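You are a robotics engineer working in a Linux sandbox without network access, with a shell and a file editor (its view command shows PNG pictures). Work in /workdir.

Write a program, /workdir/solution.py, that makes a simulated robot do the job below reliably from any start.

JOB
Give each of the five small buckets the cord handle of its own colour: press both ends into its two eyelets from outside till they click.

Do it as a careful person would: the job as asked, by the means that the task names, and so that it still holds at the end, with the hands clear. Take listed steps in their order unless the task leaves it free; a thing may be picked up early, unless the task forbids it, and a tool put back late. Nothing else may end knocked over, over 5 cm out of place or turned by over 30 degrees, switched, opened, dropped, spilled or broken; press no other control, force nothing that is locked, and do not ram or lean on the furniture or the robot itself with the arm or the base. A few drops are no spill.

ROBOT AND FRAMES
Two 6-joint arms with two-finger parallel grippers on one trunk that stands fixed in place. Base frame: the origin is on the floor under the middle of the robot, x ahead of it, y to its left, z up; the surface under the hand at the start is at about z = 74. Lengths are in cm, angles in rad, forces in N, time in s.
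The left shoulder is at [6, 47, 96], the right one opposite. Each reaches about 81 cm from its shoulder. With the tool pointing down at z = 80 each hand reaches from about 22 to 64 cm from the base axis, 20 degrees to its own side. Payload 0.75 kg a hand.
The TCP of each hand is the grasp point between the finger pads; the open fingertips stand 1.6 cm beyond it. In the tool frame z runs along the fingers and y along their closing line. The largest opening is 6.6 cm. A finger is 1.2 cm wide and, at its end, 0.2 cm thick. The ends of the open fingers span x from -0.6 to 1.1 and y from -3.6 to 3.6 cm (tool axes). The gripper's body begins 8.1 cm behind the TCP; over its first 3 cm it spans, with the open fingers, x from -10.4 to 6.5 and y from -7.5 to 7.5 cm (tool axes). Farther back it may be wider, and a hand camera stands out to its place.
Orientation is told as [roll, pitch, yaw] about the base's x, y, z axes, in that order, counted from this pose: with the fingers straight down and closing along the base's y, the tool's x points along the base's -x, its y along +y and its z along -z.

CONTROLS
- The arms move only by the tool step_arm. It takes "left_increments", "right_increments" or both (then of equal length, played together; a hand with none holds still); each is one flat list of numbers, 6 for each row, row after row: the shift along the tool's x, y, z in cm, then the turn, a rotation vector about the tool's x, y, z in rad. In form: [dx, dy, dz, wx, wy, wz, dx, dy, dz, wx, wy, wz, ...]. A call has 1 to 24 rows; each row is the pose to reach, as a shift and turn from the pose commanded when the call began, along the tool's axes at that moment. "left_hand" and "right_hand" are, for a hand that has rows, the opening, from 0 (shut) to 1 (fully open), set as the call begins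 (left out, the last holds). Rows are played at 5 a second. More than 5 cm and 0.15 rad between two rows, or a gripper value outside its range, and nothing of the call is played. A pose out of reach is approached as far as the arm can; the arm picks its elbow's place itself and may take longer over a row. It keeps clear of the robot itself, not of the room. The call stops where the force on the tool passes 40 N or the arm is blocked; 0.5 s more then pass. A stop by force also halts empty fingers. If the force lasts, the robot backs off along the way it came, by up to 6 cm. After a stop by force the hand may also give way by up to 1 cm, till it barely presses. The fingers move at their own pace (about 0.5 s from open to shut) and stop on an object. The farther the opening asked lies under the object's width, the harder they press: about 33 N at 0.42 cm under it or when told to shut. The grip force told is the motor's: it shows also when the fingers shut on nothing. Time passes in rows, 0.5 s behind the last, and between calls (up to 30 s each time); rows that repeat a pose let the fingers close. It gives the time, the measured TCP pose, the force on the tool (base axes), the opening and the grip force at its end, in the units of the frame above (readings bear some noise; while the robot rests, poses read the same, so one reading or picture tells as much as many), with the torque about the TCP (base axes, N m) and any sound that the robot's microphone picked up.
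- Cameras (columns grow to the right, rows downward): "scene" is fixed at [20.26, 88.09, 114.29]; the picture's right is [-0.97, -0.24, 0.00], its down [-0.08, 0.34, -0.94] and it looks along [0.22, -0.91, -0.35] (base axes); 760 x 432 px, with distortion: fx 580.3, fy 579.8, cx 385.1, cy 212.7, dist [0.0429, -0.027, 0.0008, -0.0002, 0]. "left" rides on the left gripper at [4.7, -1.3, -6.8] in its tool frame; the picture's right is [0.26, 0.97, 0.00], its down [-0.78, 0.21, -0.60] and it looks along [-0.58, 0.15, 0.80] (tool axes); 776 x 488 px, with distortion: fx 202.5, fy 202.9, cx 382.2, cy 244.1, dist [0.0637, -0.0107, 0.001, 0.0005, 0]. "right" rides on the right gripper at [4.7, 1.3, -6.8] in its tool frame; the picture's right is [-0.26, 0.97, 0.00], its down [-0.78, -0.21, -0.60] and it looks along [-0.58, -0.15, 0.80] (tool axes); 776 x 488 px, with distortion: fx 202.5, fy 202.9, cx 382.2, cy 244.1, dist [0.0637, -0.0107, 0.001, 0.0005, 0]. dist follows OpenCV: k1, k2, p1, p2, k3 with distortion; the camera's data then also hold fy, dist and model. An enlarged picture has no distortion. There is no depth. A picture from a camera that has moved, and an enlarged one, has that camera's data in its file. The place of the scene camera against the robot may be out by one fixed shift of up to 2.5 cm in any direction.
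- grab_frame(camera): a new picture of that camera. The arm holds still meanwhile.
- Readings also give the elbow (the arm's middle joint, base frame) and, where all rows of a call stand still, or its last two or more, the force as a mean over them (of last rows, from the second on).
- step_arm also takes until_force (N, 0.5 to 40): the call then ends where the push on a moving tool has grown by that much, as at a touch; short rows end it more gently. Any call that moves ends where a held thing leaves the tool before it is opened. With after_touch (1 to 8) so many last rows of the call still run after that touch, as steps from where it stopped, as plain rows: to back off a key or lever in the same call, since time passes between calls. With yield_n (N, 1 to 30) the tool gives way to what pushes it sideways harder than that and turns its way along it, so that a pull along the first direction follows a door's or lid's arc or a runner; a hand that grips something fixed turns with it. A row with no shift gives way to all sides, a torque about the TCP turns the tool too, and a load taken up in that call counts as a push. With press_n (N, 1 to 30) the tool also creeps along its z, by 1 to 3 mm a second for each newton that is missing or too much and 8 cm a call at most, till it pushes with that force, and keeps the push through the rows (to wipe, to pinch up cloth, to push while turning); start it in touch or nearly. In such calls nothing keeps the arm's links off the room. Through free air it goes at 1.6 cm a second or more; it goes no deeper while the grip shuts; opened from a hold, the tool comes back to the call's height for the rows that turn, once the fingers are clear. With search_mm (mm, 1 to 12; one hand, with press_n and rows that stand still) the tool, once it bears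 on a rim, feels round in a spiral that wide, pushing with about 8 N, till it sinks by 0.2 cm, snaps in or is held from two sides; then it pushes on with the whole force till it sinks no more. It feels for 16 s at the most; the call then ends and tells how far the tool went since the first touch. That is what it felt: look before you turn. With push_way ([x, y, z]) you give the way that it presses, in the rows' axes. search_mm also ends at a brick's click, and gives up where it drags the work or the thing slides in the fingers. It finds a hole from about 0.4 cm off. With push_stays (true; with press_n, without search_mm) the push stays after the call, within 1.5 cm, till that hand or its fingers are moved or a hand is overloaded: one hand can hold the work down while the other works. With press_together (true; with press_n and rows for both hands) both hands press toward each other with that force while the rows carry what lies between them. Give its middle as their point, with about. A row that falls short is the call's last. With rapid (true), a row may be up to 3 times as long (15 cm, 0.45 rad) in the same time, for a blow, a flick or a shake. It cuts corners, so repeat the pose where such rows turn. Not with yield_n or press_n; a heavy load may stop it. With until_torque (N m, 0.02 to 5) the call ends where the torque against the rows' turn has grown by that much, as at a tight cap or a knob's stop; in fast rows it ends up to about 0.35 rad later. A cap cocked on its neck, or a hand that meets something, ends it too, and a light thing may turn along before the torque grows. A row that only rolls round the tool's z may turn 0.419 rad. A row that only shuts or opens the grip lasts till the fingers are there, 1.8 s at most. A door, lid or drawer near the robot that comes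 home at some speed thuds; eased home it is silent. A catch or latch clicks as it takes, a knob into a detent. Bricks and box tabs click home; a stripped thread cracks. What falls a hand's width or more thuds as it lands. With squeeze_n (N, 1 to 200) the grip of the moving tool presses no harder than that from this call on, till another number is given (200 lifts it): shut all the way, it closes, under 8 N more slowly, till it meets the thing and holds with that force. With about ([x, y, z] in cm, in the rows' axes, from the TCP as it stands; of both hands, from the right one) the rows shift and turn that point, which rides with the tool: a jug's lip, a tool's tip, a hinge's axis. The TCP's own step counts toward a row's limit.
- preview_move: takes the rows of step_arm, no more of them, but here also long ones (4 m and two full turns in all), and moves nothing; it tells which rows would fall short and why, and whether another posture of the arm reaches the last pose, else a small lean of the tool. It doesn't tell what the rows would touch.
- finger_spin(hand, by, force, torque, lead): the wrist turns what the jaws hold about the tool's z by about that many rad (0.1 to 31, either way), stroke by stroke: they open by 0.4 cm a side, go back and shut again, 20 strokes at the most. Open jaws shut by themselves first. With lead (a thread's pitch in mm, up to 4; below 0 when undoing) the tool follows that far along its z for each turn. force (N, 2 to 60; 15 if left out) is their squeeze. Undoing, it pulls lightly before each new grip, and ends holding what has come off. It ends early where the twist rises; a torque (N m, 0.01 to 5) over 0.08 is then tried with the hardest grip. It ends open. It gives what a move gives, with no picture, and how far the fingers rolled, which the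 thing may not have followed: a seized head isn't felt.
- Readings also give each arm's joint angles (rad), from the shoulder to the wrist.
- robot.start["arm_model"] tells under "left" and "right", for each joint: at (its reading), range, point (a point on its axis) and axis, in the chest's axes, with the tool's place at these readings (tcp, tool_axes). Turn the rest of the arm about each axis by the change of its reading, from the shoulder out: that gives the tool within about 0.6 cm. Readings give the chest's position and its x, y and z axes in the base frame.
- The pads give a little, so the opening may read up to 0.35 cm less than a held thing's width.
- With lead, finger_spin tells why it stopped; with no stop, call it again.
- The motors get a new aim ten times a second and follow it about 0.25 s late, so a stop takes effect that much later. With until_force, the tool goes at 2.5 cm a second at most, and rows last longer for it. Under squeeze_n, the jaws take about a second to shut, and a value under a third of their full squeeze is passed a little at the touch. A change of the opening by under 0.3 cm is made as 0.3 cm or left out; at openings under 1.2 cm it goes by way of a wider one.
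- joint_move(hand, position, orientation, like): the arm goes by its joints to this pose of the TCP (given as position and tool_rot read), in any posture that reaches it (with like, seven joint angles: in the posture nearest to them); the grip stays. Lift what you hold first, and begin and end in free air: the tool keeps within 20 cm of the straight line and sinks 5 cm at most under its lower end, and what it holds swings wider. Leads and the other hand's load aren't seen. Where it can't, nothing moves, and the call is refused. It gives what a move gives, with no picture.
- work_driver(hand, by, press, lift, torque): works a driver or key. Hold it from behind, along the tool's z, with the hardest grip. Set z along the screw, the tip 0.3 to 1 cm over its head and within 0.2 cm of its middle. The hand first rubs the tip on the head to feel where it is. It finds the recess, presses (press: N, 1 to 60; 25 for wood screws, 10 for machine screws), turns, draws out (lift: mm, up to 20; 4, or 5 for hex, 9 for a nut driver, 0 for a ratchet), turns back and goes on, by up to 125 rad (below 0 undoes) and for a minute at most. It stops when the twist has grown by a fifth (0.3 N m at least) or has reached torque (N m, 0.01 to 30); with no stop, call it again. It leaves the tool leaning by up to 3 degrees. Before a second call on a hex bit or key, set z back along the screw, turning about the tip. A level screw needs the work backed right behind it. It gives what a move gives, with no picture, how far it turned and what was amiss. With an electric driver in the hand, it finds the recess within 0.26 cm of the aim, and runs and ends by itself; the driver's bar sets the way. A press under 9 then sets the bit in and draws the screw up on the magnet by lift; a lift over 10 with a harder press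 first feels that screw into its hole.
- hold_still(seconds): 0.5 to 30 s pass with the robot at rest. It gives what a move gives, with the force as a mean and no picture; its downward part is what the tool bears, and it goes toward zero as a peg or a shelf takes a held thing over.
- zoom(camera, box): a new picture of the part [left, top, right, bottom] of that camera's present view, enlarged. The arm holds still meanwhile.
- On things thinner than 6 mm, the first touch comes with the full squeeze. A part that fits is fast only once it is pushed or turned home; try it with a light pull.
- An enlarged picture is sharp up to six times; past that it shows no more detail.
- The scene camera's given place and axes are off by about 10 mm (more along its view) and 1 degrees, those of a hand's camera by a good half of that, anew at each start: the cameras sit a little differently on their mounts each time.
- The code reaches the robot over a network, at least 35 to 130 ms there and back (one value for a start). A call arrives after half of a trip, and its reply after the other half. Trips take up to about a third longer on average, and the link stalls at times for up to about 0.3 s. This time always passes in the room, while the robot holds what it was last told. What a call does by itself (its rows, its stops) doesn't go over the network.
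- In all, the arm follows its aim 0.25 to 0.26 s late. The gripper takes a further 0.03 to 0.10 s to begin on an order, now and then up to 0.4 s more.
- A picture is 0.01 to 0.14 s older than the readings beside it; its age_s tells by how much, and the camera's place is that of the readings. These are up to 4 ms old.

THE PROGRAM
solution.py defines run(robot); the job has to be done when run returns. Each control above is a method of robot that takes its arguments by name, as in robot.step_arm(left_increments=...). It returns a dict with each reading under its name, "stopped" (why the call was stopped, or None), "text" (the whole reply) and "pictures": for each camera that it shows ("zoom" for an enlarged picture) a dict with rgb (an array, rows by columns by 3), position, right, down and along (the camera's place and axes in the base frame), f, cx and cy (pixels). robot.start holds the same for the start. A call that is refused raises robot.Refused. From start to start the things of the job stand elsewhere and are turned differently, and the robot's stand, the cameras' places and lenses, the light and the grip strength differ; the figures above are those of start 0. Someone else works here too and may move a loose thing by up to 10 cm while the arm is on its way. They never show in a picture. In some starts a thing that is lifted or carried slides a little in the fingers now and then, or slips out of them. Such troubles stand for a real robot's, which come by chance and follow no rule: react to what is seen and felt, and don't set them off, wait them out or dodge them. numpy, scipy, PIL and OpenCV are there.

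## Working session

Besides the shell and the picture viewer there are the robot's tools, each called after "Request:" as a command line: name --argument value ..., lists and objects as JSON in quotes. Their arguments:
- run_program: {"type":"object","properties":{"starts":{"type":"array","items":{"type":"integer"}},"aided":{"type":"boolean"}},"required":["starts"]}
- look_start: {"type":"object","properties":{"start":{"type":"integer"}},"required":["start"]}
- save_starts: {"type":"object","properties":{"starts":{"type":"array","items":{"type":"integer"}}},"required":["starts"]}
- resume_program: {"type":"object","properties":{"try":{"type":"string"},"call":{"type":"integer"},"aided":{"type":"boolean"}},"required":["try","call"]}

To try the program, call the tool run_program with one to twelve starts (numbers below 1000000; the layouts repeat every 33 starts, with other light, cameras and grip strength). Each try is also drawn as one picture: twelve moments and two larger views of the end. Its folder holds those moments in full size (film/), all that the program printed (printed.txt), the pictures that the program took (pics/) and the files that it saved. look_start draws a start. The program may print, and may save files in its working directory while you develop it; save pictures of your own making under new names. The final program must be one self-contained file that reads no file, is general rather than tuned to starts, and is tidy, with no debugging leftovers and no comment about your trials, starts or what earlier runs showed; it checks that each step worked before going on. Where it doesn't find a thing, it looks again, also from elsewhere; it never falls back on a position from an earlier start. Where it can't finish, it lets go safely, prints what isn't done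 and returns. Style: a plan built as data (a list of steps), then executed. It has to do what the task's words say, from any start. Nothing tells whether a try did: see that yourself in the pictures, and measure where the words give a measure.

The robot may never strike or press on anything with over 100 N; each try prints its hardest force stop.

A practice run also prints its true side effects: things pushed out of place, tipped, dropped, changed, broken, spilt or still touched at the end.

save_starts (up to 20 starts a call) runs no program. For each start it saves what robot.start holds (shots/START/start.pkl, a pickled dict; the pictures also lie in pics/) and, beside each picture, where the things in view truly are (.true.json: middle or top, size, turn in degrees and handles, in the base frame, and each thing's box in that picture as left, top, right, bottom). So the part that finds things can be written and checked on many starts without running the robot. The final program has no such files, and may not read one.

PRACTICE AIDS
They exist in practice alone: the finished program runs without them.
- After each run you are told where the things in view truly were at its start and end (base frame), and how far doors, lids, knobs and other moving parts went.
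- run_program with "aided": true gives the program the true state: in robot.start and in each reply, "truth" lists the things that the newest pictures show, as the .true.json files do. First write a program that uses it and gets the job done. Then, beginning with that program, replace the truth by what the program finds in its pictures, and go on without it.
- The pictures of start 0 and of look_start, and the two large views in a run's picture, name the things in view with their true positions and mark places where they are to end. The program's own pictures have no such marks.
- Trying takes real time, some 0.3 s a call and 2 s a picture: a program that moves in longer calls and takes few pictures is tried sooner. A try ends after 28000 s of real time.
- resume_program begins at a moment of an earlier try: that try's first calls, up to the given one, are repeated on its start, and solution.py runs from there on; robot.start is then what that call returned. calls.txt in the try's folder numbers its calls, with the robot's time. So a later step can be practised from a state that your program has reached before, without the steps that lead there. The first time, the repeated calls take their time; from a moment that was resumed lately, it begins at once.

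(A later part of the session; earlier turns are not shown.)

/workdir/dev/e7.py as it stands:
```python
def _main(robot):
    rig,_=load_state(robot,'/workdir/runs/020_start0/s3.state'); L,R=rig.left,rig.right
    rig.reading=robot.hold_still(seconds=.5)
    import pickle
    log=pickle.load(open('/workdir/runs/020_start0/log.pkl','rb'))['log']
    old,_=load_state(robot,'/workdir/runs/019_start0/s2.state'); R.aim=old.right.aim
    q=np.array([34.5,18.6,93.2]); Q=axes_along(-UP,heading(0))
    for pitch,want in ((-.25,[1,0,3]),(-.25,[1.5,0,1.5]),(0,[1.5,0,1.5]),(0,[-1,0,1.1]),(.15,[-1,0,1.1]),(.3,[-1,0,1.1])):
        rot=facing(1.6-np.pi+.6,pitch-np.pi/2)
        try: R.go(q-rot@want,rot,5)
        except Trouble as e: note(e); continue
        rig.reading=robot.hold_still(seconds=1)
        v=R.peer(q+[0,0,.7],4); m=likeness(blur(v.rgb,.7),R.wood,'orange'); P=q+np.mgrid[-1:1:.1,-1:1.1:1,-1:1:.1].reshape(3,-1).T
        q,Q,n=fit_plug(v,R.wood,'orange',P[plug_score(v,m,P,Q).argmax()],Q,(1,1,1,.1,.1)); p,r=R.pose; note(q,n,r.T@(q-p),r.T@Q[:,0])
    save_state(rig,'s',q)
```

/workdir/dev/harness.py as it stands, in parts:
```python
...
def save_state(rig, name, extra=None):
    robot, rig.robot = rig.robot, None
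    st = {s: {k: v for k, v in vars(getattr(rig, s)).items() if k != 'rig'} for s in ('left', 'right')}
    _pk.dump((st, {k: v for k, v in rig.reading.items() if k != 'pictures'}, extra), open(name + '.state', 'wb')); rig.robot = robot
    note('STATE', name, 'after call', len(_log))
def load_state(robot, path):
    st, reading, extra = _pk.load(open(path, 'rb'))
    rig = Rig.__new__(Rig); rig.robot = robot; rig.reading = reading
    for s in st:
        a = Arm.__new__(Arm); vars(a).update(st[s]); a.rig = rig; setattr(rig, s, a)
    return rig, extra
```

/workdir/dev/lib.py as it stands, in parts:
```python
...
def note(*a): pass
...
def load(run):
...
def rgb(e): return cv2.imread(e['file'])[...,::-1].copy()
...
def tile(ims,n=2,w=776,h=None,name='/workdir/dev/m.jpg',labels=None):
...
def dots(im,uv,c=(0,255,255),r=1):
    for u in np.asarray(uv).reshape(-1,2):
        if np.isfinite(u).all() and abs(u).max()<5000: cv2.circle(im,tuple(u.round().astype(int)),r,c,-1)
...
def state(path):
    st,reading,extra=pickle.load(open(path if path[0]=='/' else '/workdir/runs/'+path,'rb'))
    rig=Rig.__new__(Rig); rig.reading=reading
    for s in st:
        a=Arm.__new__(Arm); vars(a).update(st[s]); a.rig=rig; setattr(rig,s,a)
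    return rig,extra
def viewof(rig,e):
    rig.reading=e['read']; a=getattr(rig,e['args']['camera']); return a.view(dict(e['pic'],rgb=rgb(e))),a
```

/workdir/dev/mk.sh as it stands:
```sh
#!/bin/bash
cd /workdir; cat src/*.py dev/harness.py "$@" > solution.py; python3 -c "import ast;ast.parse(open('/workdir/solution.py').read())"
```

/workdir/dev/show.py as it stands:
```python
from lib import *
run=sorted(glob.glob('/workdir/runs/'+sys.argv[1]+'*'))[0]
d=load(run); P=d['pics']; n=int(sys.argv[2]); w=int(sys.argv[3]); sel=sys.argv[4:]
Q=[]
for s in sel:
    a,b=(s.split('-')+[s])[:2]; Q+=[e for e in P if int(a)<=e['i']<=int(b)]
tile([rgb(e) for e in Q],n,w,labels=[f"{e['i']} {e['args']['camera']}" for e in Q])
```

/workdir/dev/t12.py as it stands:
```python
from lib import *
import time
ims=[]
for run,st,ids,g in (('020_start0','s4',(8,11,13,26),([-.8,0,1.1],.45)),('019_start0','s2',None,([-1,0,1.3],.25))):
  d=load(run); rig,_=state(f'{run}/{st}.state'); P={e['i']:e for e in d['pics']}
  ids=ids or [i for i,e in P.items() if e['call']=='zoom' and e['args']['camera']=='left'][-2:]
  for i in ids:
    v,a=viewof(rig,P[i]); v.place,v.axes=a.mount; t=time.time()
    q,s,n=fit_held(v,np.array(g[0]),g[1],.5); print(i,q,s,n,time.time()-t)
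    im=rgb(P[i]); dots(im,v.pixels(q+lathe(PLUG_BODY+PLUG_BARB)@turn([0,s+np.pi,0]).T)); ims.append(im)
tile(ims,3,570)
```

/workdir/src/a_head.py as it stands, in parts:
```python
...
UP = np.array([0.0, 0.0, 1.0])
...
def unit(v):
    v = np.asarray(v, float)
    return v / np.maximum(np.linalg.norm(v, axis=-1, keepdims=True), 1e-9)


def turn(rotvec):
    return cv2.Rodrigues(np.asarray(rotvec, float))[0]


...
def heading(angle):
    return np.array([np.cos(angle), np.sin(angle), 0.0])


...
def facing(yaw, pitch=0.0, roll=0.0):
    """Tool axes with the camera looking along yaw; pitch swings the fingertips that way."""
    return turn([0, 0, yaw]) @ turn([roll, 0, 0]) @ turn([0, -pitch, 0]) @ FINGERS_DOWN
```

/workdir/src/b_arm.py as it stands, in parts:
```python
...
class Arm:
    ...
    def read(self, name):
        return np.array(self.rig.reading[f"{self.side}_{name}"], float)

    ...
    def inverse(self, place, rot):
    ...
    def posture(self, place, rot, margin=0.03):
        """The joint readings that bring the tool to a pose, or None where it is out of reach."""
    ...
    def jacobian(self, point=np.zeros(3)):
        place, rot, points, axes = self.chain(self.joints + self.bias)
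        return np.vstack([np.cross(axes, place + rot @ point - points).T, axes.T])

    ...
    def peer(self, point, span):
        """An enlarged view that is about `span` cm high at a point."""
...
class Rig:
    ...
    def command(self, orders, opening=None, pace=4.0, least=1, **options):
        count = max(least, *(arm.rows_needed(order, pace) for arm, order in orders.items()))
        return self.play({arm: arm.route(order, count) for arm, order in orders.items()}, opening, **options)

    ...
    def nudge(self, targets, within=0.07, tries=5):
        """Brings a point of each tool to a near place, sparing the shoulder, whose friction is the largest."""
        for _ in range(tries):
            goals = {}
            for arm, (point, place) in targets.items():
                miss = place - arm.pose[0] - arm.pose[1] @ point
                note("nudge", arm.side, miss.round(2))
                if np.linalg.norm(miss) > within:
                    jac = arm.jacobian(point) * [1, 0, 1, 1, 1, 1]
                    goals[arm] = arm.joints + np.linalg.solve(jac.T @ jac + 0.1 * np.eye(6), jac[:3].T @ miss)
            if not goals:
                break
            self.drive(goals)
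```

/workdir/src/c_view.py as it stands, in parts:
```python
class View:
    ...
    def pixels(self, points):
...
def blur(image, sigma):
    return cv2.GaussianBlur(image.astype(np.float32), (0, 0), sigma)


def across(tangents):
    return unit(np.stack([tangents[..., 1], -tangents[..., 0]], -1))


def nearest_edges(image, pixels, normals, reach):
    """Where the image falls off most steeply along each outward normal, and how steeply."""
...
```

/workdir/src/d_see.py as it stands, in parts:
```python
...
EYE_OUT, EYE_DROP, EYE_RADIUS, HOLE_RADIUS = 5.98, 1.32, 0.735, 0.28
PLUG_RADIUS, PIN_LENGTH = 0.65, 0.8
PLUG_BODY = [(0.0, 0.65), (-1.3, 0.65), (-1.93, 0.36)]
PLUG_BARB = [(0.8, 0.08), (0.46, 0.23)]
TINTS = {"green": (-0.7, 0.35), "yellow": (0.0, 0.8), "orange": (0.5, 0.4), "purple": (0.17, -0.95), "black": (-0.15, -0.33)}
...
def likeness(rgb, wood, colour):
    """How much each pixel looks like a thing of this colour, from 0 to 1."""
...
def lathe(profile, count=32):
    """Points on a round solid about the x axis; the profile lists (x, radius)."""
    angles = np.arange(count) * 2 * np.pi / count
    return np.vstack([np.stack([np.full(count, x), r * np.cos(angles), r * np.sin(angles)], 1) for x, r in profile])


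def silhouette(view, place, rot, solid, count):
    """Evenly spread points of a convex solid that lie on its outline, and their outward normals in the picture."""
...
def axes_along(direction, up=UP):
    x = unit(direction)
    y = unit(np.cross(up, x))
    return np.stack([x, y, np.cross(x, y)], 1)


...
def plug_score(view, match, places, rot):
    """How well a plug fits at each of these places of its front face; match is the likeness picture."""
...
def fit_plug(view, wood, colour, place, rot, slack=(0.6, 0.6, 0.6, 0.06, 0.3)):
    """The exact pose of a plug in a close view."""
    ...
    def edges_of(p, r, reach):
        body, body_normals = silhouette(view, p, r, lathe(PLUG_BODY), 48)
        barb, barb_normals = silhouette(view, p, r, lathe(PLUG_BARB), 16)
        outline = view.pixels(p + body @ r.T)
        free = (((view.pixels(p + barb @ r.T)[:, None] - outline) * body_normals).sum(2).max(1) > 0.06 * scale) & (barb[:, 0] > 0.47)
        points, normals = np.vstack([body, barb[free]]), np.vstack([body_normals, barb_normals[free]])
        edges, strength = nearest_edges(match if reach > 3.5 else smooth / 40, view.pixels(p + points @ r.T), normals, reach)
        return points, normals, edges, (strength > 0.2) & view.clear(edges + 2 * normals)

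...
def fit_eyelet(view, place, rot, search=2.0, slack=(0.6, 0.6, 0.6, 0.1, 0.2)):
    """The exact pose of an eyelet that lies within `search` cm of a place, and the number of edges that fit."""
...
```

Request:
resume_program --try "020_start0" --call 66

```text
start 0: the program ran to its end; ended at 109 s after 1 calls; force stops 0; side effects: cord orange b is still touched; picture: runs/023_start0/film.png
truly, at the start (base frame, cm): cord handle middle [31.6, -5.0, 74.3]; cord end middle [29.0, -13.3, 74.6], turned -2.0 degrees; cord end middle [33.6, -13.5, 74.6], turned 178.0 degrees; cord handle middle [32.6, -22.9, 74.3]; cord end middle [27.8, -30.1, 74.6], turned -16.0 degrees; cord end middle [32.3, -31.6, 74.6], turned 160.0 degrees; cord handle middle [31.4, 12.8, 74.3]; cord end middle [30.3, 21.5, 74.6], turned -6.0 degrees; cord end middle [35.0, 20.8, 74.6], turned 169.0 degrees; cord handle middle [30.3, 25.8, 74.3]; cord end middle [27.6, 34.1, 74.6], turned 4.0 degrees; cord end middle [32.4, 34.3, 74.6], turned 179.0 degrees; cord handle middle [36.1, -9.4, 74.3]; cord end middle [31.4, -2.0, 74.6], turned 18.0 degrees; cord end middle [36.1, -0.6, 74.6], turned -166.0 degrees; small bucket middle [51.1, 17.9, 79.4], turned -99.0 degrees
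truly, at the end (base frame, cm): cord handle middle [31.6, -5.0, 74.3]; cord end middle [29.0, -13.3, 74.6], turned -2.0 degrees; cord end middle [33.6, -13.5, 74.6], turned 178.0 degrees; cord handle middle [32.6, -22.9, 74.3]; cord end middle [27.8, -30.1, 74.6], turned -16.0 degrees; cord end middle [32.3, -31.6, 74.6], turned 160.0 degrees; cord handle middle [35.2, 18.7, 110.7]; cord end middle [34.8, 18.7, 94.7], turned 80.0 degrees; cord end middle [35.0, 21.6, 124.7], turned 8.0 degrees; cord handle middle [30.5, 25.8, 74.3]; cord end middle [27.6, 34.1, 74.6], turned 4.0 degrees; cord end middle [32.5, 34.3, 74.6], turned -179.0 degrees; cord handle middle [36.1, -9.4, 74.3]; cord end middle [31.4, -2.0, 74.6], turned 18.0 degrees; cord end middle [36.1, -0.6, 74.6], turned -166.0 degrees; small bucket middle [41.1, 7.0, 79.4], turned 3.0 degrees
```

```bash
cd /workdir && cat runs/023_start0/log.txt; cd dev; cat > t13.py <<'E'
from lib import *
rig,_=state('020_start0/s3.state'); R=rig.right
for q in ([34.5,18.6,93.2],[34.5,10,93.2],[34.5,0,93.2],[34.5,18.6,103.2]):
  print(q)
  for yaw in (1.6,1.9,2.2,2.5):
    for pitch in (-.25,0,.3,.6):
        rot=facing(yaw-np.pi,pitch-np.pi/2); j=R.inverse(np.array(q)-rot@[-1,0,1.1],rot)
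        if pitch in(-.25,.3): print(yaw,pitch,rot[:,2].round(2),rot[:,0].round(2),None if j is None else j.round(2))
E
python3 t13.py
```

```text
[1] the right hand cannot reach [36.1 16.4 91.5]
[1] the right hand cannot reach [35.1 17.7 91.4]
[1] the right hand cannot reach [35.4 17.4 91.7]
[1] the right hand cannot reach [35.1 17.7 94.2]
[1] the right hand cannot reach [35.1 17.8 94.4]
[1] the right hand cannot reach [34.9 18.  94.5]
[1] STATE s after call 1
[34.5, 18.6, 93.2]
1.6 -0.25 [-0.03  0.97  0.25] [ 0.01 -0.25  0.97] [1.   1.04 1.14 2.45 1.03 0.57]
1.6 0.3 [-0.03  0.95 -0.3 ] [-0.01  0.3   0.96] [1.01 0.84 1.11 1.61 0.57 1.33]
1.9 -0.25 [-0.31  0.92  0.25] [ 0.08 -0.23  0.97] [0.92 1.23 0.74 2.07 1.16 0.99]
1.9 0.3 [-0.31  0.9  -0.3 ] [-0.1   0.28  0.96] [0.93 1.04 0.71 1.33 0.95 1.55]
2.2 -0.25 [-0.57  0.78  0.25] [ 0.15 -0.2   0.97] None
2.2 0.3 [-0.56  0.77 -0.3 ] [-0.17  0.24  0.96] None
2.5 -0.25 [-0.78  0.58  0.25] [ 0.2  -0.15  0.97] None
2.5 0.3 [-0.77  0.57 -0.3 ] [-0.24  0.18  0.96] None
[34.5, 10, 93.2]
1.6 -0.25 [-0.03  0.97  0.25] [ 0.01 -0.25  0.97] [0.9  0.85 1.56 2.42 1.26 0.47]
1.6 0.3 [-0.03  0.95 -0.3 ] [-0.01  0.3   0.96] [0.91 0.62 1.54 1.83 0.68 1.  ]
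1.9 -0.25 [-0.31  0.92  0.25] [ 0.08 -0.23  0.97] [0.82 0.97 1.28 2.08 1.37 0.77]
1.9 0.3 [-0.31  0.9  -0.3 ] [-0.1   0.28  0.96] [0.83 0.76 1.28 1.5  1.   1.21]
2.2 -0.25 [-0.57  0.78  0.25] [ 0.15 -0.2   0.97] [0.78 1.19 0.82 1.86 1.54 1.11]
2.2 0.3 [-0.56  0.77 -0.3 ] [-0.17  0.24  0.96] [0.8  0.98 0.83 1.31 1.34 1.38]
2.5 -0.25 [-0.78  0.58  0.25] [ 0.2  -0.15  0.97] None
2.5 0.3 [-0.77  0.57 -0.3 ] [-0.24  0.18  0.96] None
[34.5, 0, 93.2]
1.6 -0.25 [-0.03  0.97  0.25] [ 0.01 -0.25  0.97] [0.74 0.71 1.9  2.31 1.47 0.4 ]
1.6 0.3 [-0.03  0.95 -0.3 ] [-0.01  0.3   0.96] [0.75 0.43 1.89 1.86 0.85 0.82]
1.9 -0.25 [-0.31  0.92  0.25] [ 0.08 -0.23  0.97] [0.66 0.81 1.66 1.98 1.57 0.63]
1.9 0.3 [-0.31  0.9  -0.3 ] [-0.1   0.28  0.96] [0.68 0.55 1.66 1.53 1.12 0.99]
2.2 -0.25 [-0.57  0.78  0.25] [ 0.15 -0.2   0.97] [0.64 0.95 1.33 1.77 1.72 0.88]
2.2 0.3 [-0.56  0.77 -0.3 ] [-0.17  0.24  0.96] [0.66 0.72 1.34 1.32 1.41 1.1 ]
2.5 -0.25 [-0.78  0.58  0.25] [ 0.2  -0.15  0.97] [0.66 1.17 0.86 1.68 1.92 1.17]
2.5 0.3 [-0.77  0.57 -0.3 ] [-0.24  0.18  0.96] [0.67 0.94 0.91 1.21 1.72 1.22]
[34.5, 18.6, 103.2]
1.6 -0.25 [-0.03  0.97  0.25] [ 0.01 -0.25  0.97] [1.   0.84 1.17 2.37 0.9  0.72]
1.6 0.3 [-0.03  0.95 -0.3 ] [-0.01  0.3   0.96] [1.01 0.73 0.97 1.23 0.6  1.78]
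1.9 -0.25 [-0.31  0.92  0.25] [ 0.08 -0.23  0.97] [0.92 1.03 0.78 2.   1.09 1.14]
1.9 0.3 [-0.31  0.9  -0.3 ] [-0.1   0.28  0.96] [0.93 1.01 0.44 1.14 1.05 1.9 ]
2.2 -0.25 [-0.57  0.78  0.25] [ 0.15 -0.2   0.97] None
2.2 0.3 [-0.56  0.77 -0.3 ] [-0.17  0.24  0.96] None
2.5 -0.25 [-0.78  0.58  0.25] [ 0.2  -0.15  0.97] None
2.5 0.3 [-0.77  0.57 -0.3 ] [-0.24  0.18  0.96] None
```

```bash
cd /workdir && sed -i 's/1.6-np.pi+.6/1.7-np.pi/' dev/e7.py && sed -i 's/for pitch,want in ((-.25,\[1,0,3\]),(-.25,\[1.5,0,1.5\])/for pitch,want in ((-.25,[1,0,5]),(-.25,[1.5,0,1.5])/' dev/e7.py && sed -i 's/    q=np.array(\[34.5,18.6,93.2\])/    L.aim=L.told; L.go([34,12,134],turn([0,-1.1,0])@facing(1.57,.25)); rig.reading=robot.hold_still(seconds=3)\n    q=np.array([34.5,8.6,101.5])/' dev/e7.py && dev/mk.sh dev/e7.py && cd dev && python3 -c "
from lib import *
rig,_=state('020_start0/s3.state'); print(rig.left.posture([34,12,134],turn([0,-1.1,0])@facing(1.57,.25)))"
```

```text
None
```

Request:
resume_program --try "020_start0" --call 66

```text
start 0: the program ran to its end; ended at 109 s after 1 calls; force stops 0; side effects: cord orange b is still touched; picture: runs/024_start0/film.png
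truly, at the start (base frame, cm): cord handle middle [31.6, -5.0, 74.3]; cord end middle [29.0, -13.3, 74.6], turned -2.0 degrees; cord end middle [33.6, -13.5, 74.6], turned 178.0 degrees; cord handle middle [32.6, -22.9, 74.3]; cord end middle [27.8, -30.1, 74.6], turned -16.0 degrees; cord end middle [32.3, -31.6, 74.6], turned 160.0 degrees; cord handle middle [31.4, 12.8, 74.3]; cord end middle [30.3, 21.5, 74.6], turned -6.0 degrees; cord end middle [35.0, 20.8, 74.6], turned 169.0 degrees; cord handle middle [30.3, 25.8, 74.3]; cord end middle [27.6, 34.1, 74.6], turned 4.0 degrees; cord end middle [32.4, 34.3, 74.6], turned 179.0 degrees; cord handle middle [36.1, -9.4, 74.3]; cord end middle [31.4, -2.0, 74.6], turned 18.0 degrees; cord end middle [36.1, -0.6, 74.6], turned -166.0 degrees; small bucket middle [51.1, 17.9, 79.4], turned -99.0 degrees
truly, at the end (base frame, cm): cord handle middle [31.6, -5.0, 74.3]; cord end middle [29.0, -13.3, 74.6], turned -2.0 degrees; cord end middle [33.6, -13.5, 74.6], turned 178.0 degrees; cord handle middle [32.6, -22.9, 74.3]; cord end middle [27.8, -30.1, 74.6], turned -16.0 degrees; cord end middle [32.3, -31.6, 74.6], turned 160.0 degrees; cord handle middle [35.4, 18.8, 110.5]; cord end middle [35.0, 18.8, 94.5], turned 86.0 degrees; cord end middle [35.0, 21.6, 124.6], turned 25.0 degrees; cord handle middle [30.5, 25.8, 74.3]; cord end middle [27.6, 34.1, 74.6], turned 4.0 degrees; cord end middle [32.5, 34.3, 74.6], turned -179.0 degrees; cord handle middle [36.1, -9.4, 74.3]; cord end middle [31.4, -2.0, 74.6], turned 18.0 degrees; cord end middle [36.1, -0.6, 74.6], turned -166.0 degrees; small bucket middle [41.1, 7.0, 79.4], turned 3.0 degrees
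L.told; L.go([34,12,134],turn([0,-1.1,0])@facing(1.57,.25)); rig.reading=robot.hold_still(seconds=3)
                  ~~~~^^^^^^^^^^^^^^^^^^^^^^^^^^^^^^^^^^^^^^^^^^^^^^^
  File "solution.py", line 157, in go
    return self.rig.go({self: (place, self.pose[1] if rot is None else rot)}, opening, pace, **options)
           ~~~~~~~~~~~^^^^^^^^^^^^^^^^^^^^^^^^^^^^^^^^^^^^^^^^^^^^^^^^^^^^^^^^^^^^^^^^^^^^^^^^^^^^^^^^^
  File "solution.py", line 228, in go
    raise Trouble(f"the {arm.side} hand cannot reach {np.round(poses[arm][0], 1)}")
<run_path>.Trouble: the left hand cannot reach [ 34  12 134]
```

```bash
cd /workdir && sed -i '/L.aim=L.told; L.go/d; s/q=np.array(\[34.5,8.6,101.5\])/q=np.array([34.5,18.6,93.2])/' dev/e7.py && dev/mk.sh dev/e7.py
```

```text
(no output)
```

Request:
resume_program --try "020_start0" --call 66

```text
start 0: the program ran to its end; ended at 127 s after 19 calls; force stops 0; side effects: cord orange b is still touched; picture: runs/025_start0/film.png
truly, at the start (base frame, cm): cord handle middle [31.6, -5.0, 74.3]; cord end middle [29.0, -13.3, 74.6], turned -2.0 degrees; cord end middle [33.6, -13.5, 74.6], turned 178.0 degrees; cord handle middle [32.6, -22.9, 74.3]; cord end middle [27.8, -30.1, 74.6], turned -16.0 degrees; cord end middle [32.3, -31.6, 74.6], turned 160.0 degrees; cord handle middle [31.4, 12.8, 74.3]; cord end middle [30.3, 21.5, 74.6], turned -6.0 degrees; cord end middle [35.0, 20.8, 74.6], turned 169.0 degrees; cord handle middle [30.3, 25.8, 74.3]; cord end middle [27.6, 34.1, 74.6], turned 4.0 degrees; cord end middle [32.4, 34.3, 74.6], turned 179.0 degrees; cord handle middle [36.1, -9.4, 74.3]; cord end middle [31.4, -2.0, 74.6], turned 18.0 degrees; cord end middle [36.1, -0.6, 74.6],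 turned -166.0 degrees; small bucket middle [51.1, 17.9, 79.4], turned -99.0 degrees
truly, at the end (base frame, cm): cord handle middle [31.6, -5.0, 74.3]; cord end middle [29.0, -13.3, 74.6], turned -2.0 degrees; cord end middle [33.6, -13.5, 74.6], turned 178.0 degrees; cord handle middle [32.6, -22.9, 74.3]; cord end middle [27.8, -30.1, 74.6], turned -16.0 degrees; cord end middle [32.3, -31.6, 74.6], turned 160.0 degrees; cord handle middle [35.3, 18.7, 110.9]; cord end middle [35.1, 18.7, 94.9], turned 80.0 degrees; cord end middle [34.9, 21.7, 124.8], turned 8.0 degrees; cord handle middle [30.5, 25.8, 74.3]; cord end middle [27.6, 34.1, 74.6], turned 4.0 degrees; cord end middle [32.5, 34.3, 74.6], turned -179.0 degrees; cord handle middle [36.1, -9.4, 74.3]; cord end middle [31.4, -2.0, 74.6], turned 18.0 degrees; cord end middle [36.1, -0.6, 74.6], turned -166.0 degrees; small bucket middle [40.3, 16.8, 79.4], turned -5.0 degrees
```

```bash
cd /workdir && cat runs/025_start0/log.txt; cd dev; python3 show.py 025 3 570 1-200
```

```text
[2] go right [35.1 14.  91. ] err [ 2.02 -0.72  4.99] F [ 1.7 -8.8 24.7] w 5.0
[4] [34.616 19.237 93.098] 41 [-4.556 -2.264  4.935] [-0.963 -0.12  -0.24 ]
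[5] go right [34.8 18.2 91.3] err [ 0.03 -0.07  0.25] F [-2.7 -5.7  2.6] w 5.0
[7] [34.781 18.802 93.374] 40 [1.62  0.068 1.105] [-0.994 -0.053 -0.1  ]
[8] go right [35.  17.3 91.9] err [ 0.15 -0.01  0.34] F [ 3.6  6.5 -2.5] w 5.0
[10] [34.838 18.644 93.41 ] 42 [ 1.301 -0.117  1.402] [-0.998 -0.022  0.054]
[11] go right [35.  17.6 94.4] err [ 0.19 -0.07  0.43] F [-0.9  0.4 -2.2] w 5.0
[13] [34.801 18.665 93.366] 49 [-1.588 -0.174  1.175] [-0.998 -0.03   0.047]
[14] go right [34.9 17.7 94.5] err [ 0.24 -0.03  0.38] F [ 0.6  0.  -2.4] w 5.0
[16] [34.815 18.625 93.364] 45 [-1.421 -0.213  1.138] [-0.981 -0.029  0.193]
[17] go right [34.9 17.9 94.6] err [0.08 0.07 0.2 ] F [-0.3  0.  -1.4] w 5.0
[19] [34.811 18.579 93.353] 40 [-1.304 -0.121  1.064] [-0.942 -0.02   0.336]
[19] STATE s after call 19
```

View /workdir/dev/m.jpg

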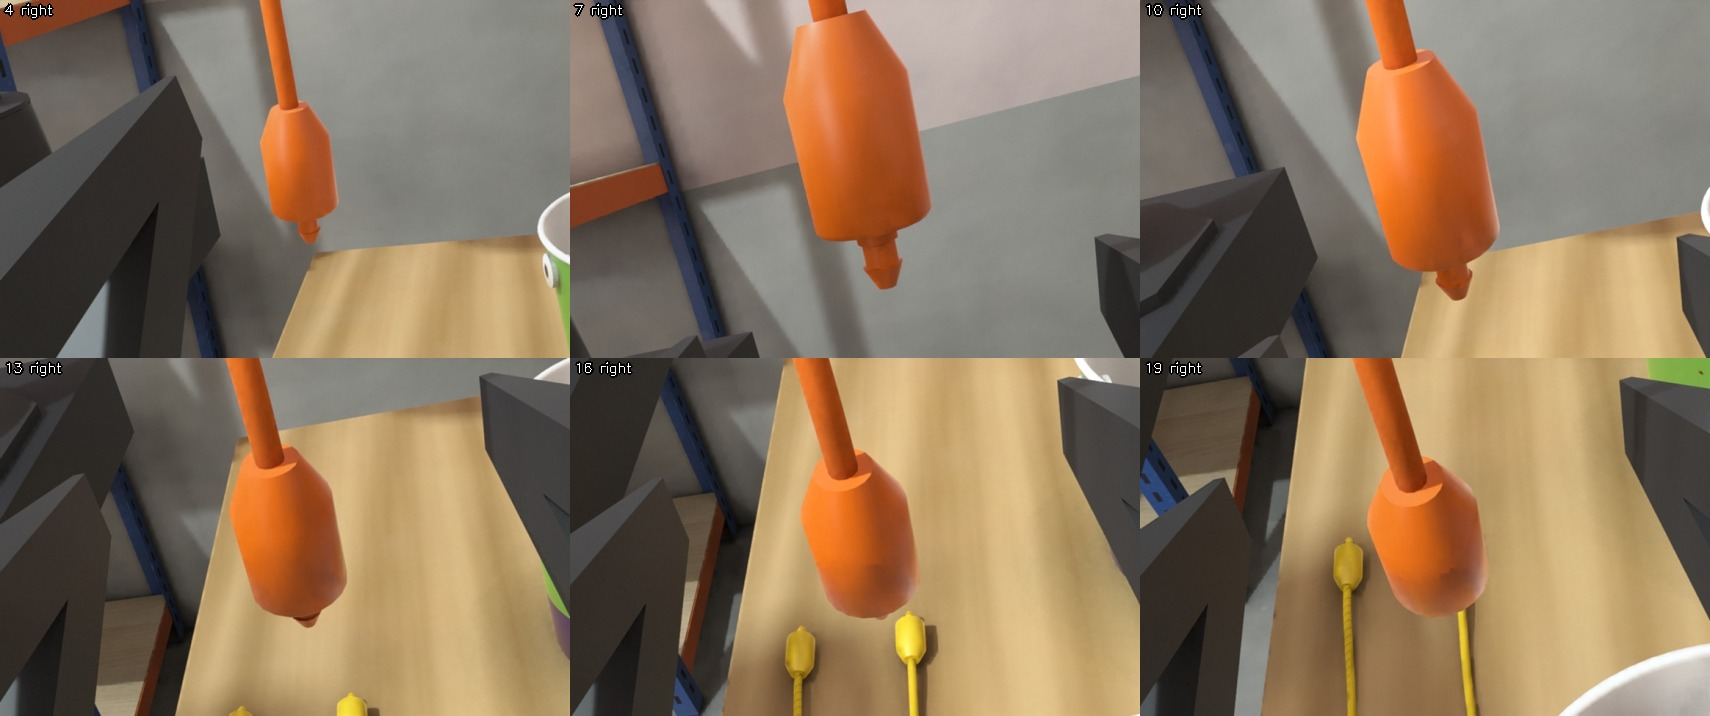

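```bash
cd /workdir/dev && cat > t14.py <<'E'
from lib import *
d=load('025_start0'); rig,q=state('025_start0/s.state'); V=[];X=[]
Q=axes_along(-UP,heading(0))
for e in d['pics'][1:]:
    v,a=viewof(rig,e); m=likeness(blur(v.rgb,.7),a.wood,'orange'); P=q+np.mgrid[-1:1:.1,-1:1.1:1,-1:1:.1].reshape(3,-1).T
    p,R,n=fit_plug(v,a.wood,'orange',P[plug_score(v,m,P,Q).argmax()],Q,(1,1,1,.1,.1)); V.append((v,p,R))
def prof(s): return [(0,s[0]),(-s[1],.65),(-s[2],.65),(-s[3],s[4])],[(s[5],s[6]),(s[7],s[8])]
x=np.r_[[.58,.07,1.3,1.93,.35,.8,.08,.46,.23],np.zeros(5*len(V))]
def pose(x,k): y=x[9+5*k:14+5*k]; v,p,R=V[k]; return p+R@y[:3],R@turn([0,y[3],y[4]])
def dist(v,p,R,solid,E):
    px=v.pixels(p+solid@R.T); h=px[cv2.convexHull(px.astype(np.float32),returnPoints=False)[:,0]]; n=across(np.roll(h,-1,0)-h)
    return ((E[:,None]-h)*n).sum(2).max(1)
for it in range(4):
    D=[]
    for k,(v,_,_) in enumerate(V):
        p,R=pose(x,k); b,t=prof(x); sm=blur(v.rgb,.7); row=[]
        for j,s in enumerate((b,t,b[-1:])):
            pts,n=silhouette(v,p,R,lathe(s,64),120 if j==0 else 30); E,st=nearest_edges(sm,v.pixels(p+pts@R.T),n,4 if it<2 else 3); ok=st>8
            if j==1: ok&=(dist(v,p,R,lathe(b),E)>4)&(pts[:,0]>x[7]+.01)
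            row.append(E[ok])
        D.append(row)
    def f(x):
        b,t=prof(x); return np.concatenate([dist(V[k][0],*pose(x,k),lathe(s,64),D[k][j]) for k in range(len(V)) for j,s in enumerate((b,t,b[-1:]))])
    r=least_squares(f,x,loss='cauchy',f_scale=.7,diff_step=None); x=r.x; print(x[:9],np.median(abs(r.fun)))
ims=[]
for k,(v,p0,_) in enumerate(V):
    p,R=pose(x,k); print(p,R[:,0],np.linalg.norm(p-v.place)/np.linalg.norm(p0-v.place)); im=v.rgb.astype(np.uint8).copy(); b,t=prof(x); dots(im,v.pixels(p+lathe(b+t)@R.T)); ims.append(im[:,200:600])
tile(ims,5,340,415)
E
python3 t14.py
```

```text
[0.566 0.071 1.434 2.035 0.361 0.718 0.094 0.444 0.23 ] 0.2818924456931775
[0.608 0.059 1.445 2.058 0.356 0.727 0.098 0.455 0.23 ] 0.22466030406769422
[0.6   0.061 1.45  2.075 0.352 0.727 0.102 0.447 0.233] 0.2038215809008685
[0.599 0.062 1.452 2.077 0.352 0.726 0.102 0.395 0.257] 0.2102103822389252
[34.774 18.874 93.308] [-0.039  0.076 -0.996] 1.0087708119209238
[34.801 18.793 93.283] [-0.037  0.078 -0.996] 1.0174139193285363
[34.771 18.795 93.205] [-0.037  0.077 -0.996] 1.0181717500276335
[34.791 18.72  93.206] [-0.035  0.074 -0.997] 1.0160308294946239
[34.438 19.488 92.188] [-0.089 -0.042 -0.995] 1.0256678855708834
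```

View /workdir/dev/m.jpg

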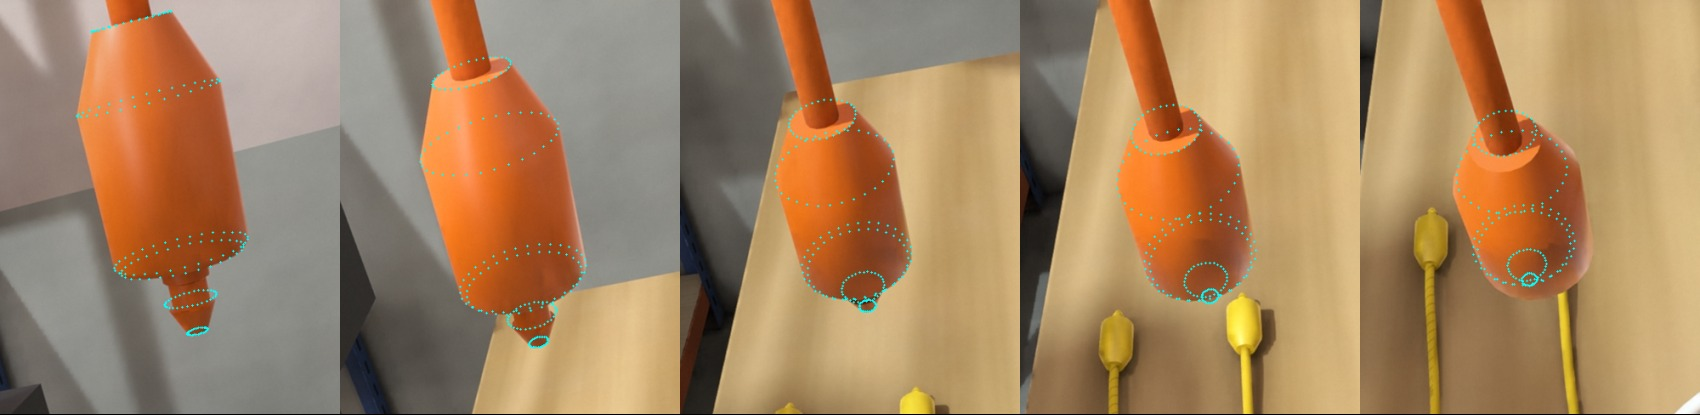

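```bash
cd /workdir && python3 - <<'E'
s=open('src/d_see.py').read()
s=s.replace("PLUG_RADIUS, PIN_LENGTH = 0.65, 0.8","PLUG_RADIUS, PIN_LENGTH = 0.63, 0.7").replace("[(0.0, 0.65), (-1.3, 0.65), (-1.93, 0.36)]","[(0.0, 0.577), (-0.06, 0.627), (-1.4, 0.627), (-2.0, 0.34)]").replace("[(0.8, 0.08), (0.46, 0.23)]","[(0.7, 0.098), (0.43, 0.225)]").replace("barb[:, 0] > 0.47","barb[:, 0] > 0.44")
open('src/d_see.py','w').write(s)
E
cd dev; python3 t12.py
```

```text
8 [-1.293  0.088  1.249] 0.486 0.23886593649227622 0.16513371467590332
11 [-0.587  0.032  1.365] 0.43800000000000006 0.32948681041926026 0.16469883918762207
13 [-1.116 -0.038  1.369] 0.426 0.30116389453557124 0.15328502655029297
26 [-0.945  0.064  1.34 ] 0.528 0.4617471845138021 0.1856236457824707
22 [-1.16  -0.092  1.58 ] 0.202 0.5475697596068437 0.17640352249145508
24 [-0.976 -0.002  1.168] 0.214 0.6268607782007228 0.17814874649047852
```

View /workdir/dev/m.jpg

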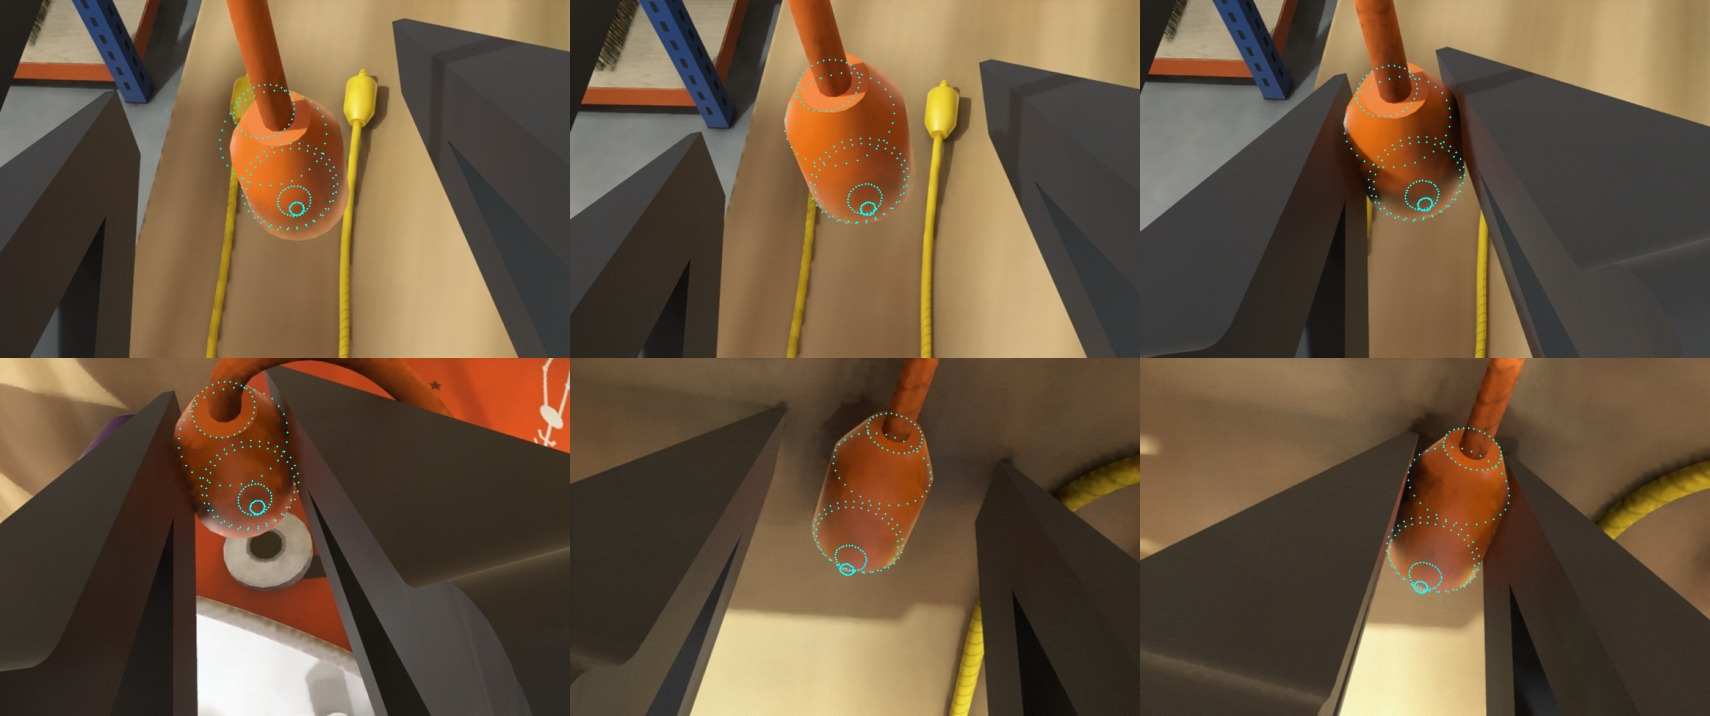

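```bash
cd /workdir && sed -i 's/            self.drive(goals)$/            self.drive(goals, least=4)/' src/b_arm.py && cat > dev/e8.py <<'E'
def _main(robot):
    rig,(c,_,_)=load_state(robot,'/workdir/runs/020_start0/s4.state'); L,R=rig.left,rig.right
    held={L:(np.array([-.98,0,1.17]),.2),R:(np.array([-.98,.05,1.3]),.48)}
    tip={a:p+PIN_LENGTH*turn([0,s+np.pi,0])[:,0] for a,(p,s) in held.items()}
    E={a:(c+[0,6*a.sign,-1.3],axes_along([0,a.sign,0])) for a in held}
    def look(search):
        for a in held:
            p,r=a.pose; v=a.peer((E[a][0]+p+r@held[a][0])/2,4.5)
            px=v.pixels(p+(held[a][0]+lathe(PLUG_BODY+PLUG_BARB)@turn([0,held[a][1]+np.pi,0]).T)@r.T); cv2.fillConvexPoly(v.hidden,cv2.convexHull(px.round().astype(np.int32)),1); v.hidden=cv2.dilate(v.hidden,np.ones((7,7)))
            e,Q,n=fit_eyelet(v,*E[a],search); note(a.side,e,Q[:,0],n,'rel',e-p-r@tip[a],'F',a.read('contact_force')); yield a,(e,Q)
    E.update(look(2))
    for gap in (1.3,.6,.3):
        n=unit(E[L][0]-E[R][0])
        rig.nudge({a:(tip[a],E[a][0]+gap*a.sign*n) for a in held},.1,3); E.update(look(.5))
    rig.nudge({a:(tip[a],E[a][0]-.25*a.sign*n) for a in held},.1,1); list(look(.5))
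    rig.nudge({a:(tip[a],E[a][0]-.7*a.sign*n) for a in held},.1,1); list(look(.5))
    base={a:a.inverse(*a.aim) for a in held}; lean={a:a.GIVE*(a.jacobian(tip[a])[:3].T@(-a.sign*n+.05*UP)) for a in held}
    for F in (6,12,18,24,30):
        rig.command({a:base[a]+F*lean[a] for a in held},least=4)
        note(F,[(a.pose[0]+a.pose[1]@tip[a]-E[a][0],a.read('contact_force'),a.width) for a in held],rig.reading.get('heard'))
    list(look(.5)); robot.grab_frame(camera='scene')
    for F in (15,5,0):
        rig.command({a:base[a]+F*lean[a] for a in held},least=4)
        note(F,[(a.pose[0]+a.pose[1]@tip[a]-E[a][0],a.read('contact_force'),a.width) for a in held],rig.reading.get('heard'))
    save_state(rig,'s5',(c,))
E
dev/mk.sh dev/e8.py
```

```text
(no output)
```

Request:
resume_program --try "020_start0" --call 88

```text
start 0: the program ran to its end; ended at 193 s after 39 calls; force stops 0; side effects: cord orange a is still touched; cord orange b is still touched; picture: runs/026_start0/film.png
truly, at the start (base frame, cm): cord handle middle [31.6, -5.0, 74.3]; cord end middle [29.0, -13.3, 74.6], turned -2.0 degrees; cord end middle [33.6, -13.5, 74.6], turned 178.0 degrees; cord handle middle [32.6, -22.9, 74.3]; cord end middle [27.8, -30.1, 74.6], turned -16.0 degrees; cord end middle [32.3, -31.6, 74.6], turned 160.0 degrees; cord handle middle [31.4, 12.8, 74.3]; cord end middle [30.3, 21.5, 74.6], turned -6.0 degrees; cord end middle [35.0, 20.8, 74.6], turned 169.0 degrees; cord handle middle [30.3, 25.8, 74.3]; cord end middle [27.6, 34.1, 74.6], turned 4.0 degrees; cord end middle [32.4, 34.3, 74.6], turned 179.0 degrees; cord handle middle [36.1, -9.4, 74.3]; cord end middle [31.4, -2.0, 74.6], turned 18.0 degrees; cord end middle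 [36.1, -0.6, 74.6], turned -166.0 degrees; small bucket middle [51.1, 17.9, 79.4], turned -99.0 degrees
truly, at the end (base frame, cm): cord handle middle [31.6, -5.0, 74.3]; cord end middle [29.0, -13.3, 74.6], turned -2.0 degrees; cord end middle [33.6, -13.5, 74.6], turned 178.0 degrees; cord handle middle [32.6, -22.9, 74.3]; cord end middle [27.8, -30.1, 74.6], turned -16.0 degrees; cord end middle [32.3, -31.6, 74.6], turned 160.0 degrees; cord handle middle [38.5, 4.2, 81.1]; cord end middle [40.0, -6.5, 83.4], turned 171.0 degrees; cord end middle [39.8, 14.3, 84.1], turned -8.0 degrees; cord handle middle [30.5, 25.8, 74.3]; cord end middle [27.6, 34.1, 74.6], turned 4.0 degrees; cord end middle [32.5, 34.3, 74.6], turned -179.0 degrees; cord handle middle [36.1, -9.4, 74.3]; cord end middle [31.4, -2.0, 74.6], turned 18.0 degrees; cord end middle [36.1, -0.6, 74.6], turned -166.0 degrees; small bucket middle [44.9, 6.7, 79.4], turned 16.0 degrees
```

```bash
cd /workdir && sed 's/array//g' runs/026_start0/log.txt; cd dev; python3 show.py 026 4 420 1-200
```

```text
[1] left [40.663 12.925 83.098] [-0.039  0.999 -0.017] 43 rel [ 0.333 -2.187 -0.332] F [-1.9  1.8  0. ]
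[2] right [41.114  1.059 82.984] [ 0.032 -0.999 -0.027] 20 rel [ 0.621  2.431 -0.7  ] F [-2.3 -3.1  1.5]
[2] nudge left [ 0.28 -0.89 -0.32]
[2] nudge right [ 0.67  1.13 -0.71]
[3] nudge left [ 0.   -0.02 -0.08]
[3] nudge right [ 1.01  1.2  -0.21]
[4] nudge left [ 0.05 -0.02 -0.04]
[4] nudge right [ 0.87 -0.07 -1.47]
[6] left [40.707 12.875 83.124] [-0.043  0.999 -0.019] 39 rel [ 0.172 -1.369  0.002] F [ 2.  -1.4 -0.4]
[7] right [40.732  0.187 83.612] [ 0.033 -0.999 -0.031] 5 rel [0.641 1.608 0.273] F [ 0.9  2.  -1.8]
[7] nudge left [ 0.17 -0.77 -0.02]
[7] nudge right [0.64 1.01 0.3 ]
[9] nudge left [-0.03 -0.32 -0.14]
[9] nudge right [-1.29  3.18  1.27]
[10] nudge left [ 0.13 -0.33  0.04]
[10] nudge right [-1.04  3.18  1.38]
[13] left [40.29  12.599 83.391] [-0.043  0.999 -0.019] 0 rel [-0.224 -1.147  0.368] F [ 1.2 -0.3 -0.9]
[14] right [40.111 -0.322 84.494] [ 0.02  -1.    -0.001] 4 rel [-1.716  3.221  2.081] F [-0.9 -0.1 -0.6]
[14] nudge left [-0.22 -0.85  0.34]
[14] nudge right [-1.72  2.92  2.11]
[15] nudge left [ 0.01  0.09 -0.29]
[15] nudge right [-0.5   3.73  1.23]
[17] nudge left [ 0.05 -0.03 -0.15]
[17] nudge right [-1.36  4.84  2.82]
[20] left [39.681 13.26  83.987] [-0.043  0.999 -0.019] 0 rel [-0.492  0.265  0.559] F [ 0. -1. -1.]
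[21] right [40.063 -2.108 84.648] [-0.141 -0.987  0.082] 5 rel [-1.136  2.948  2.911] F [ 0.7 -0.2 -2.9]
[21] nudge left [-0.5   0.02  0.58]
[21] nudge right [-1.13  3.2   2.89]
[23] left [39.518 13.007 84.281] [-0.043  0.999 -0.019] 0 rel [-0.132 -0.13  -0.119] F [-2.5  1.  -1. ]
[24] right [40.368 -2.914 84.728] [-0.314 -0.942  0.115] 9 rel [-0.711  1.884  0.985] F [-0.8 -0.2 -1.4]
[24] nudge left [ 0.02 -0.57 -0.35]
[24] nudge right [-1.01  3.39  0.84]
[27] left [39.516 12.961 84.345] [-0.043  0.999 -0.019] 0 rel [-0.168  0.261  0.129] F [ 1.4 -0.5  0.6]
[28] right [40.117 -3.071 84.694] [-0.311 -0.95   0.028] 7 rel [-0.817  1.331  2.168] F [ 1.2  2.6 -2. ]
[29] 6 [(([-0.314, -1.11 ,  0.246]), ([ 1.3, -1.8, -0.3]), 1.12), (([ 1.233, -2.423, -2.034]), ([ 2.5,  4.6, -1.1]), 1.12)] None
[30] 12 [(([-0.79 , -1.572,  0.262]), ([ 0.2,  0.9, -1.7]), 1.12), (([ 1.587, -2.923, -2.288]), ([ 3.1,  3.5, -1.1]), 1.12)] None
[31] 18 [(([-1.073, -2.274,  0.558]), ([-0.6,  0.8, -1.5]), 1.12), (([ 1.861, -3.426, -2.586]), ([ 2.6,  3.2, -1.6]), 1.12)] None
[32] 24 [(([-1.378, -3.052,  0.877]), ([-1.1,  1.5, -1.3]), 1.12), (([ 2.05 , -3.94 , -2.962]), ([ 2.6,  4.5, -2. ]), 1.12)] None
[33] 30 [(([-1.693, -3.765,  1.09 ]), ([ 2.5, -2. , -2.3]), 1.12), (([ 2.307, -4.32 , -3.102]), ([ 0.8,  2.8, -1.9]), 1.12)] None
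[34] left [38.812 13.655 84.573] [-0.043  0.999 -0.019] 0 rel [ 0.824  4.16  -0.505] F [ 2.5 -2.  -2.3]
[35] right [39.999 -3.293 84.344] [-0.141 -0.987  0.082] 0 rel [-2.371  3.135  2.799] F [ 0.8  2.8 -1.9]
[37] 15 [(([-0.876, -2.487,  0.806]), ([ 1.6, -1. , -1.4]), 1.12), (([ 1.803, -3.674, -2.687]), ([-1.5, -0.5, -2.7]), 1.12)] None
[38] 5 [(([-0.381, -1.405,  0.506]), ([ 1.7, -1.1, -0.5]), 1.12), (([ 1.364, -2.99 , -2.214]), ([ 0. , -0.9, -2. ]), 1.12)] None
[39] 0 [(([-0.247, -0.641,  0.184]), ([ 0.2,  0.5, -0.4]), 1.12), (([ 1.224, -2.364, -1.663]), ([-0.5, -0.7, -2.4]), 1.12)] None
[39] STATE s5 after call 39
```

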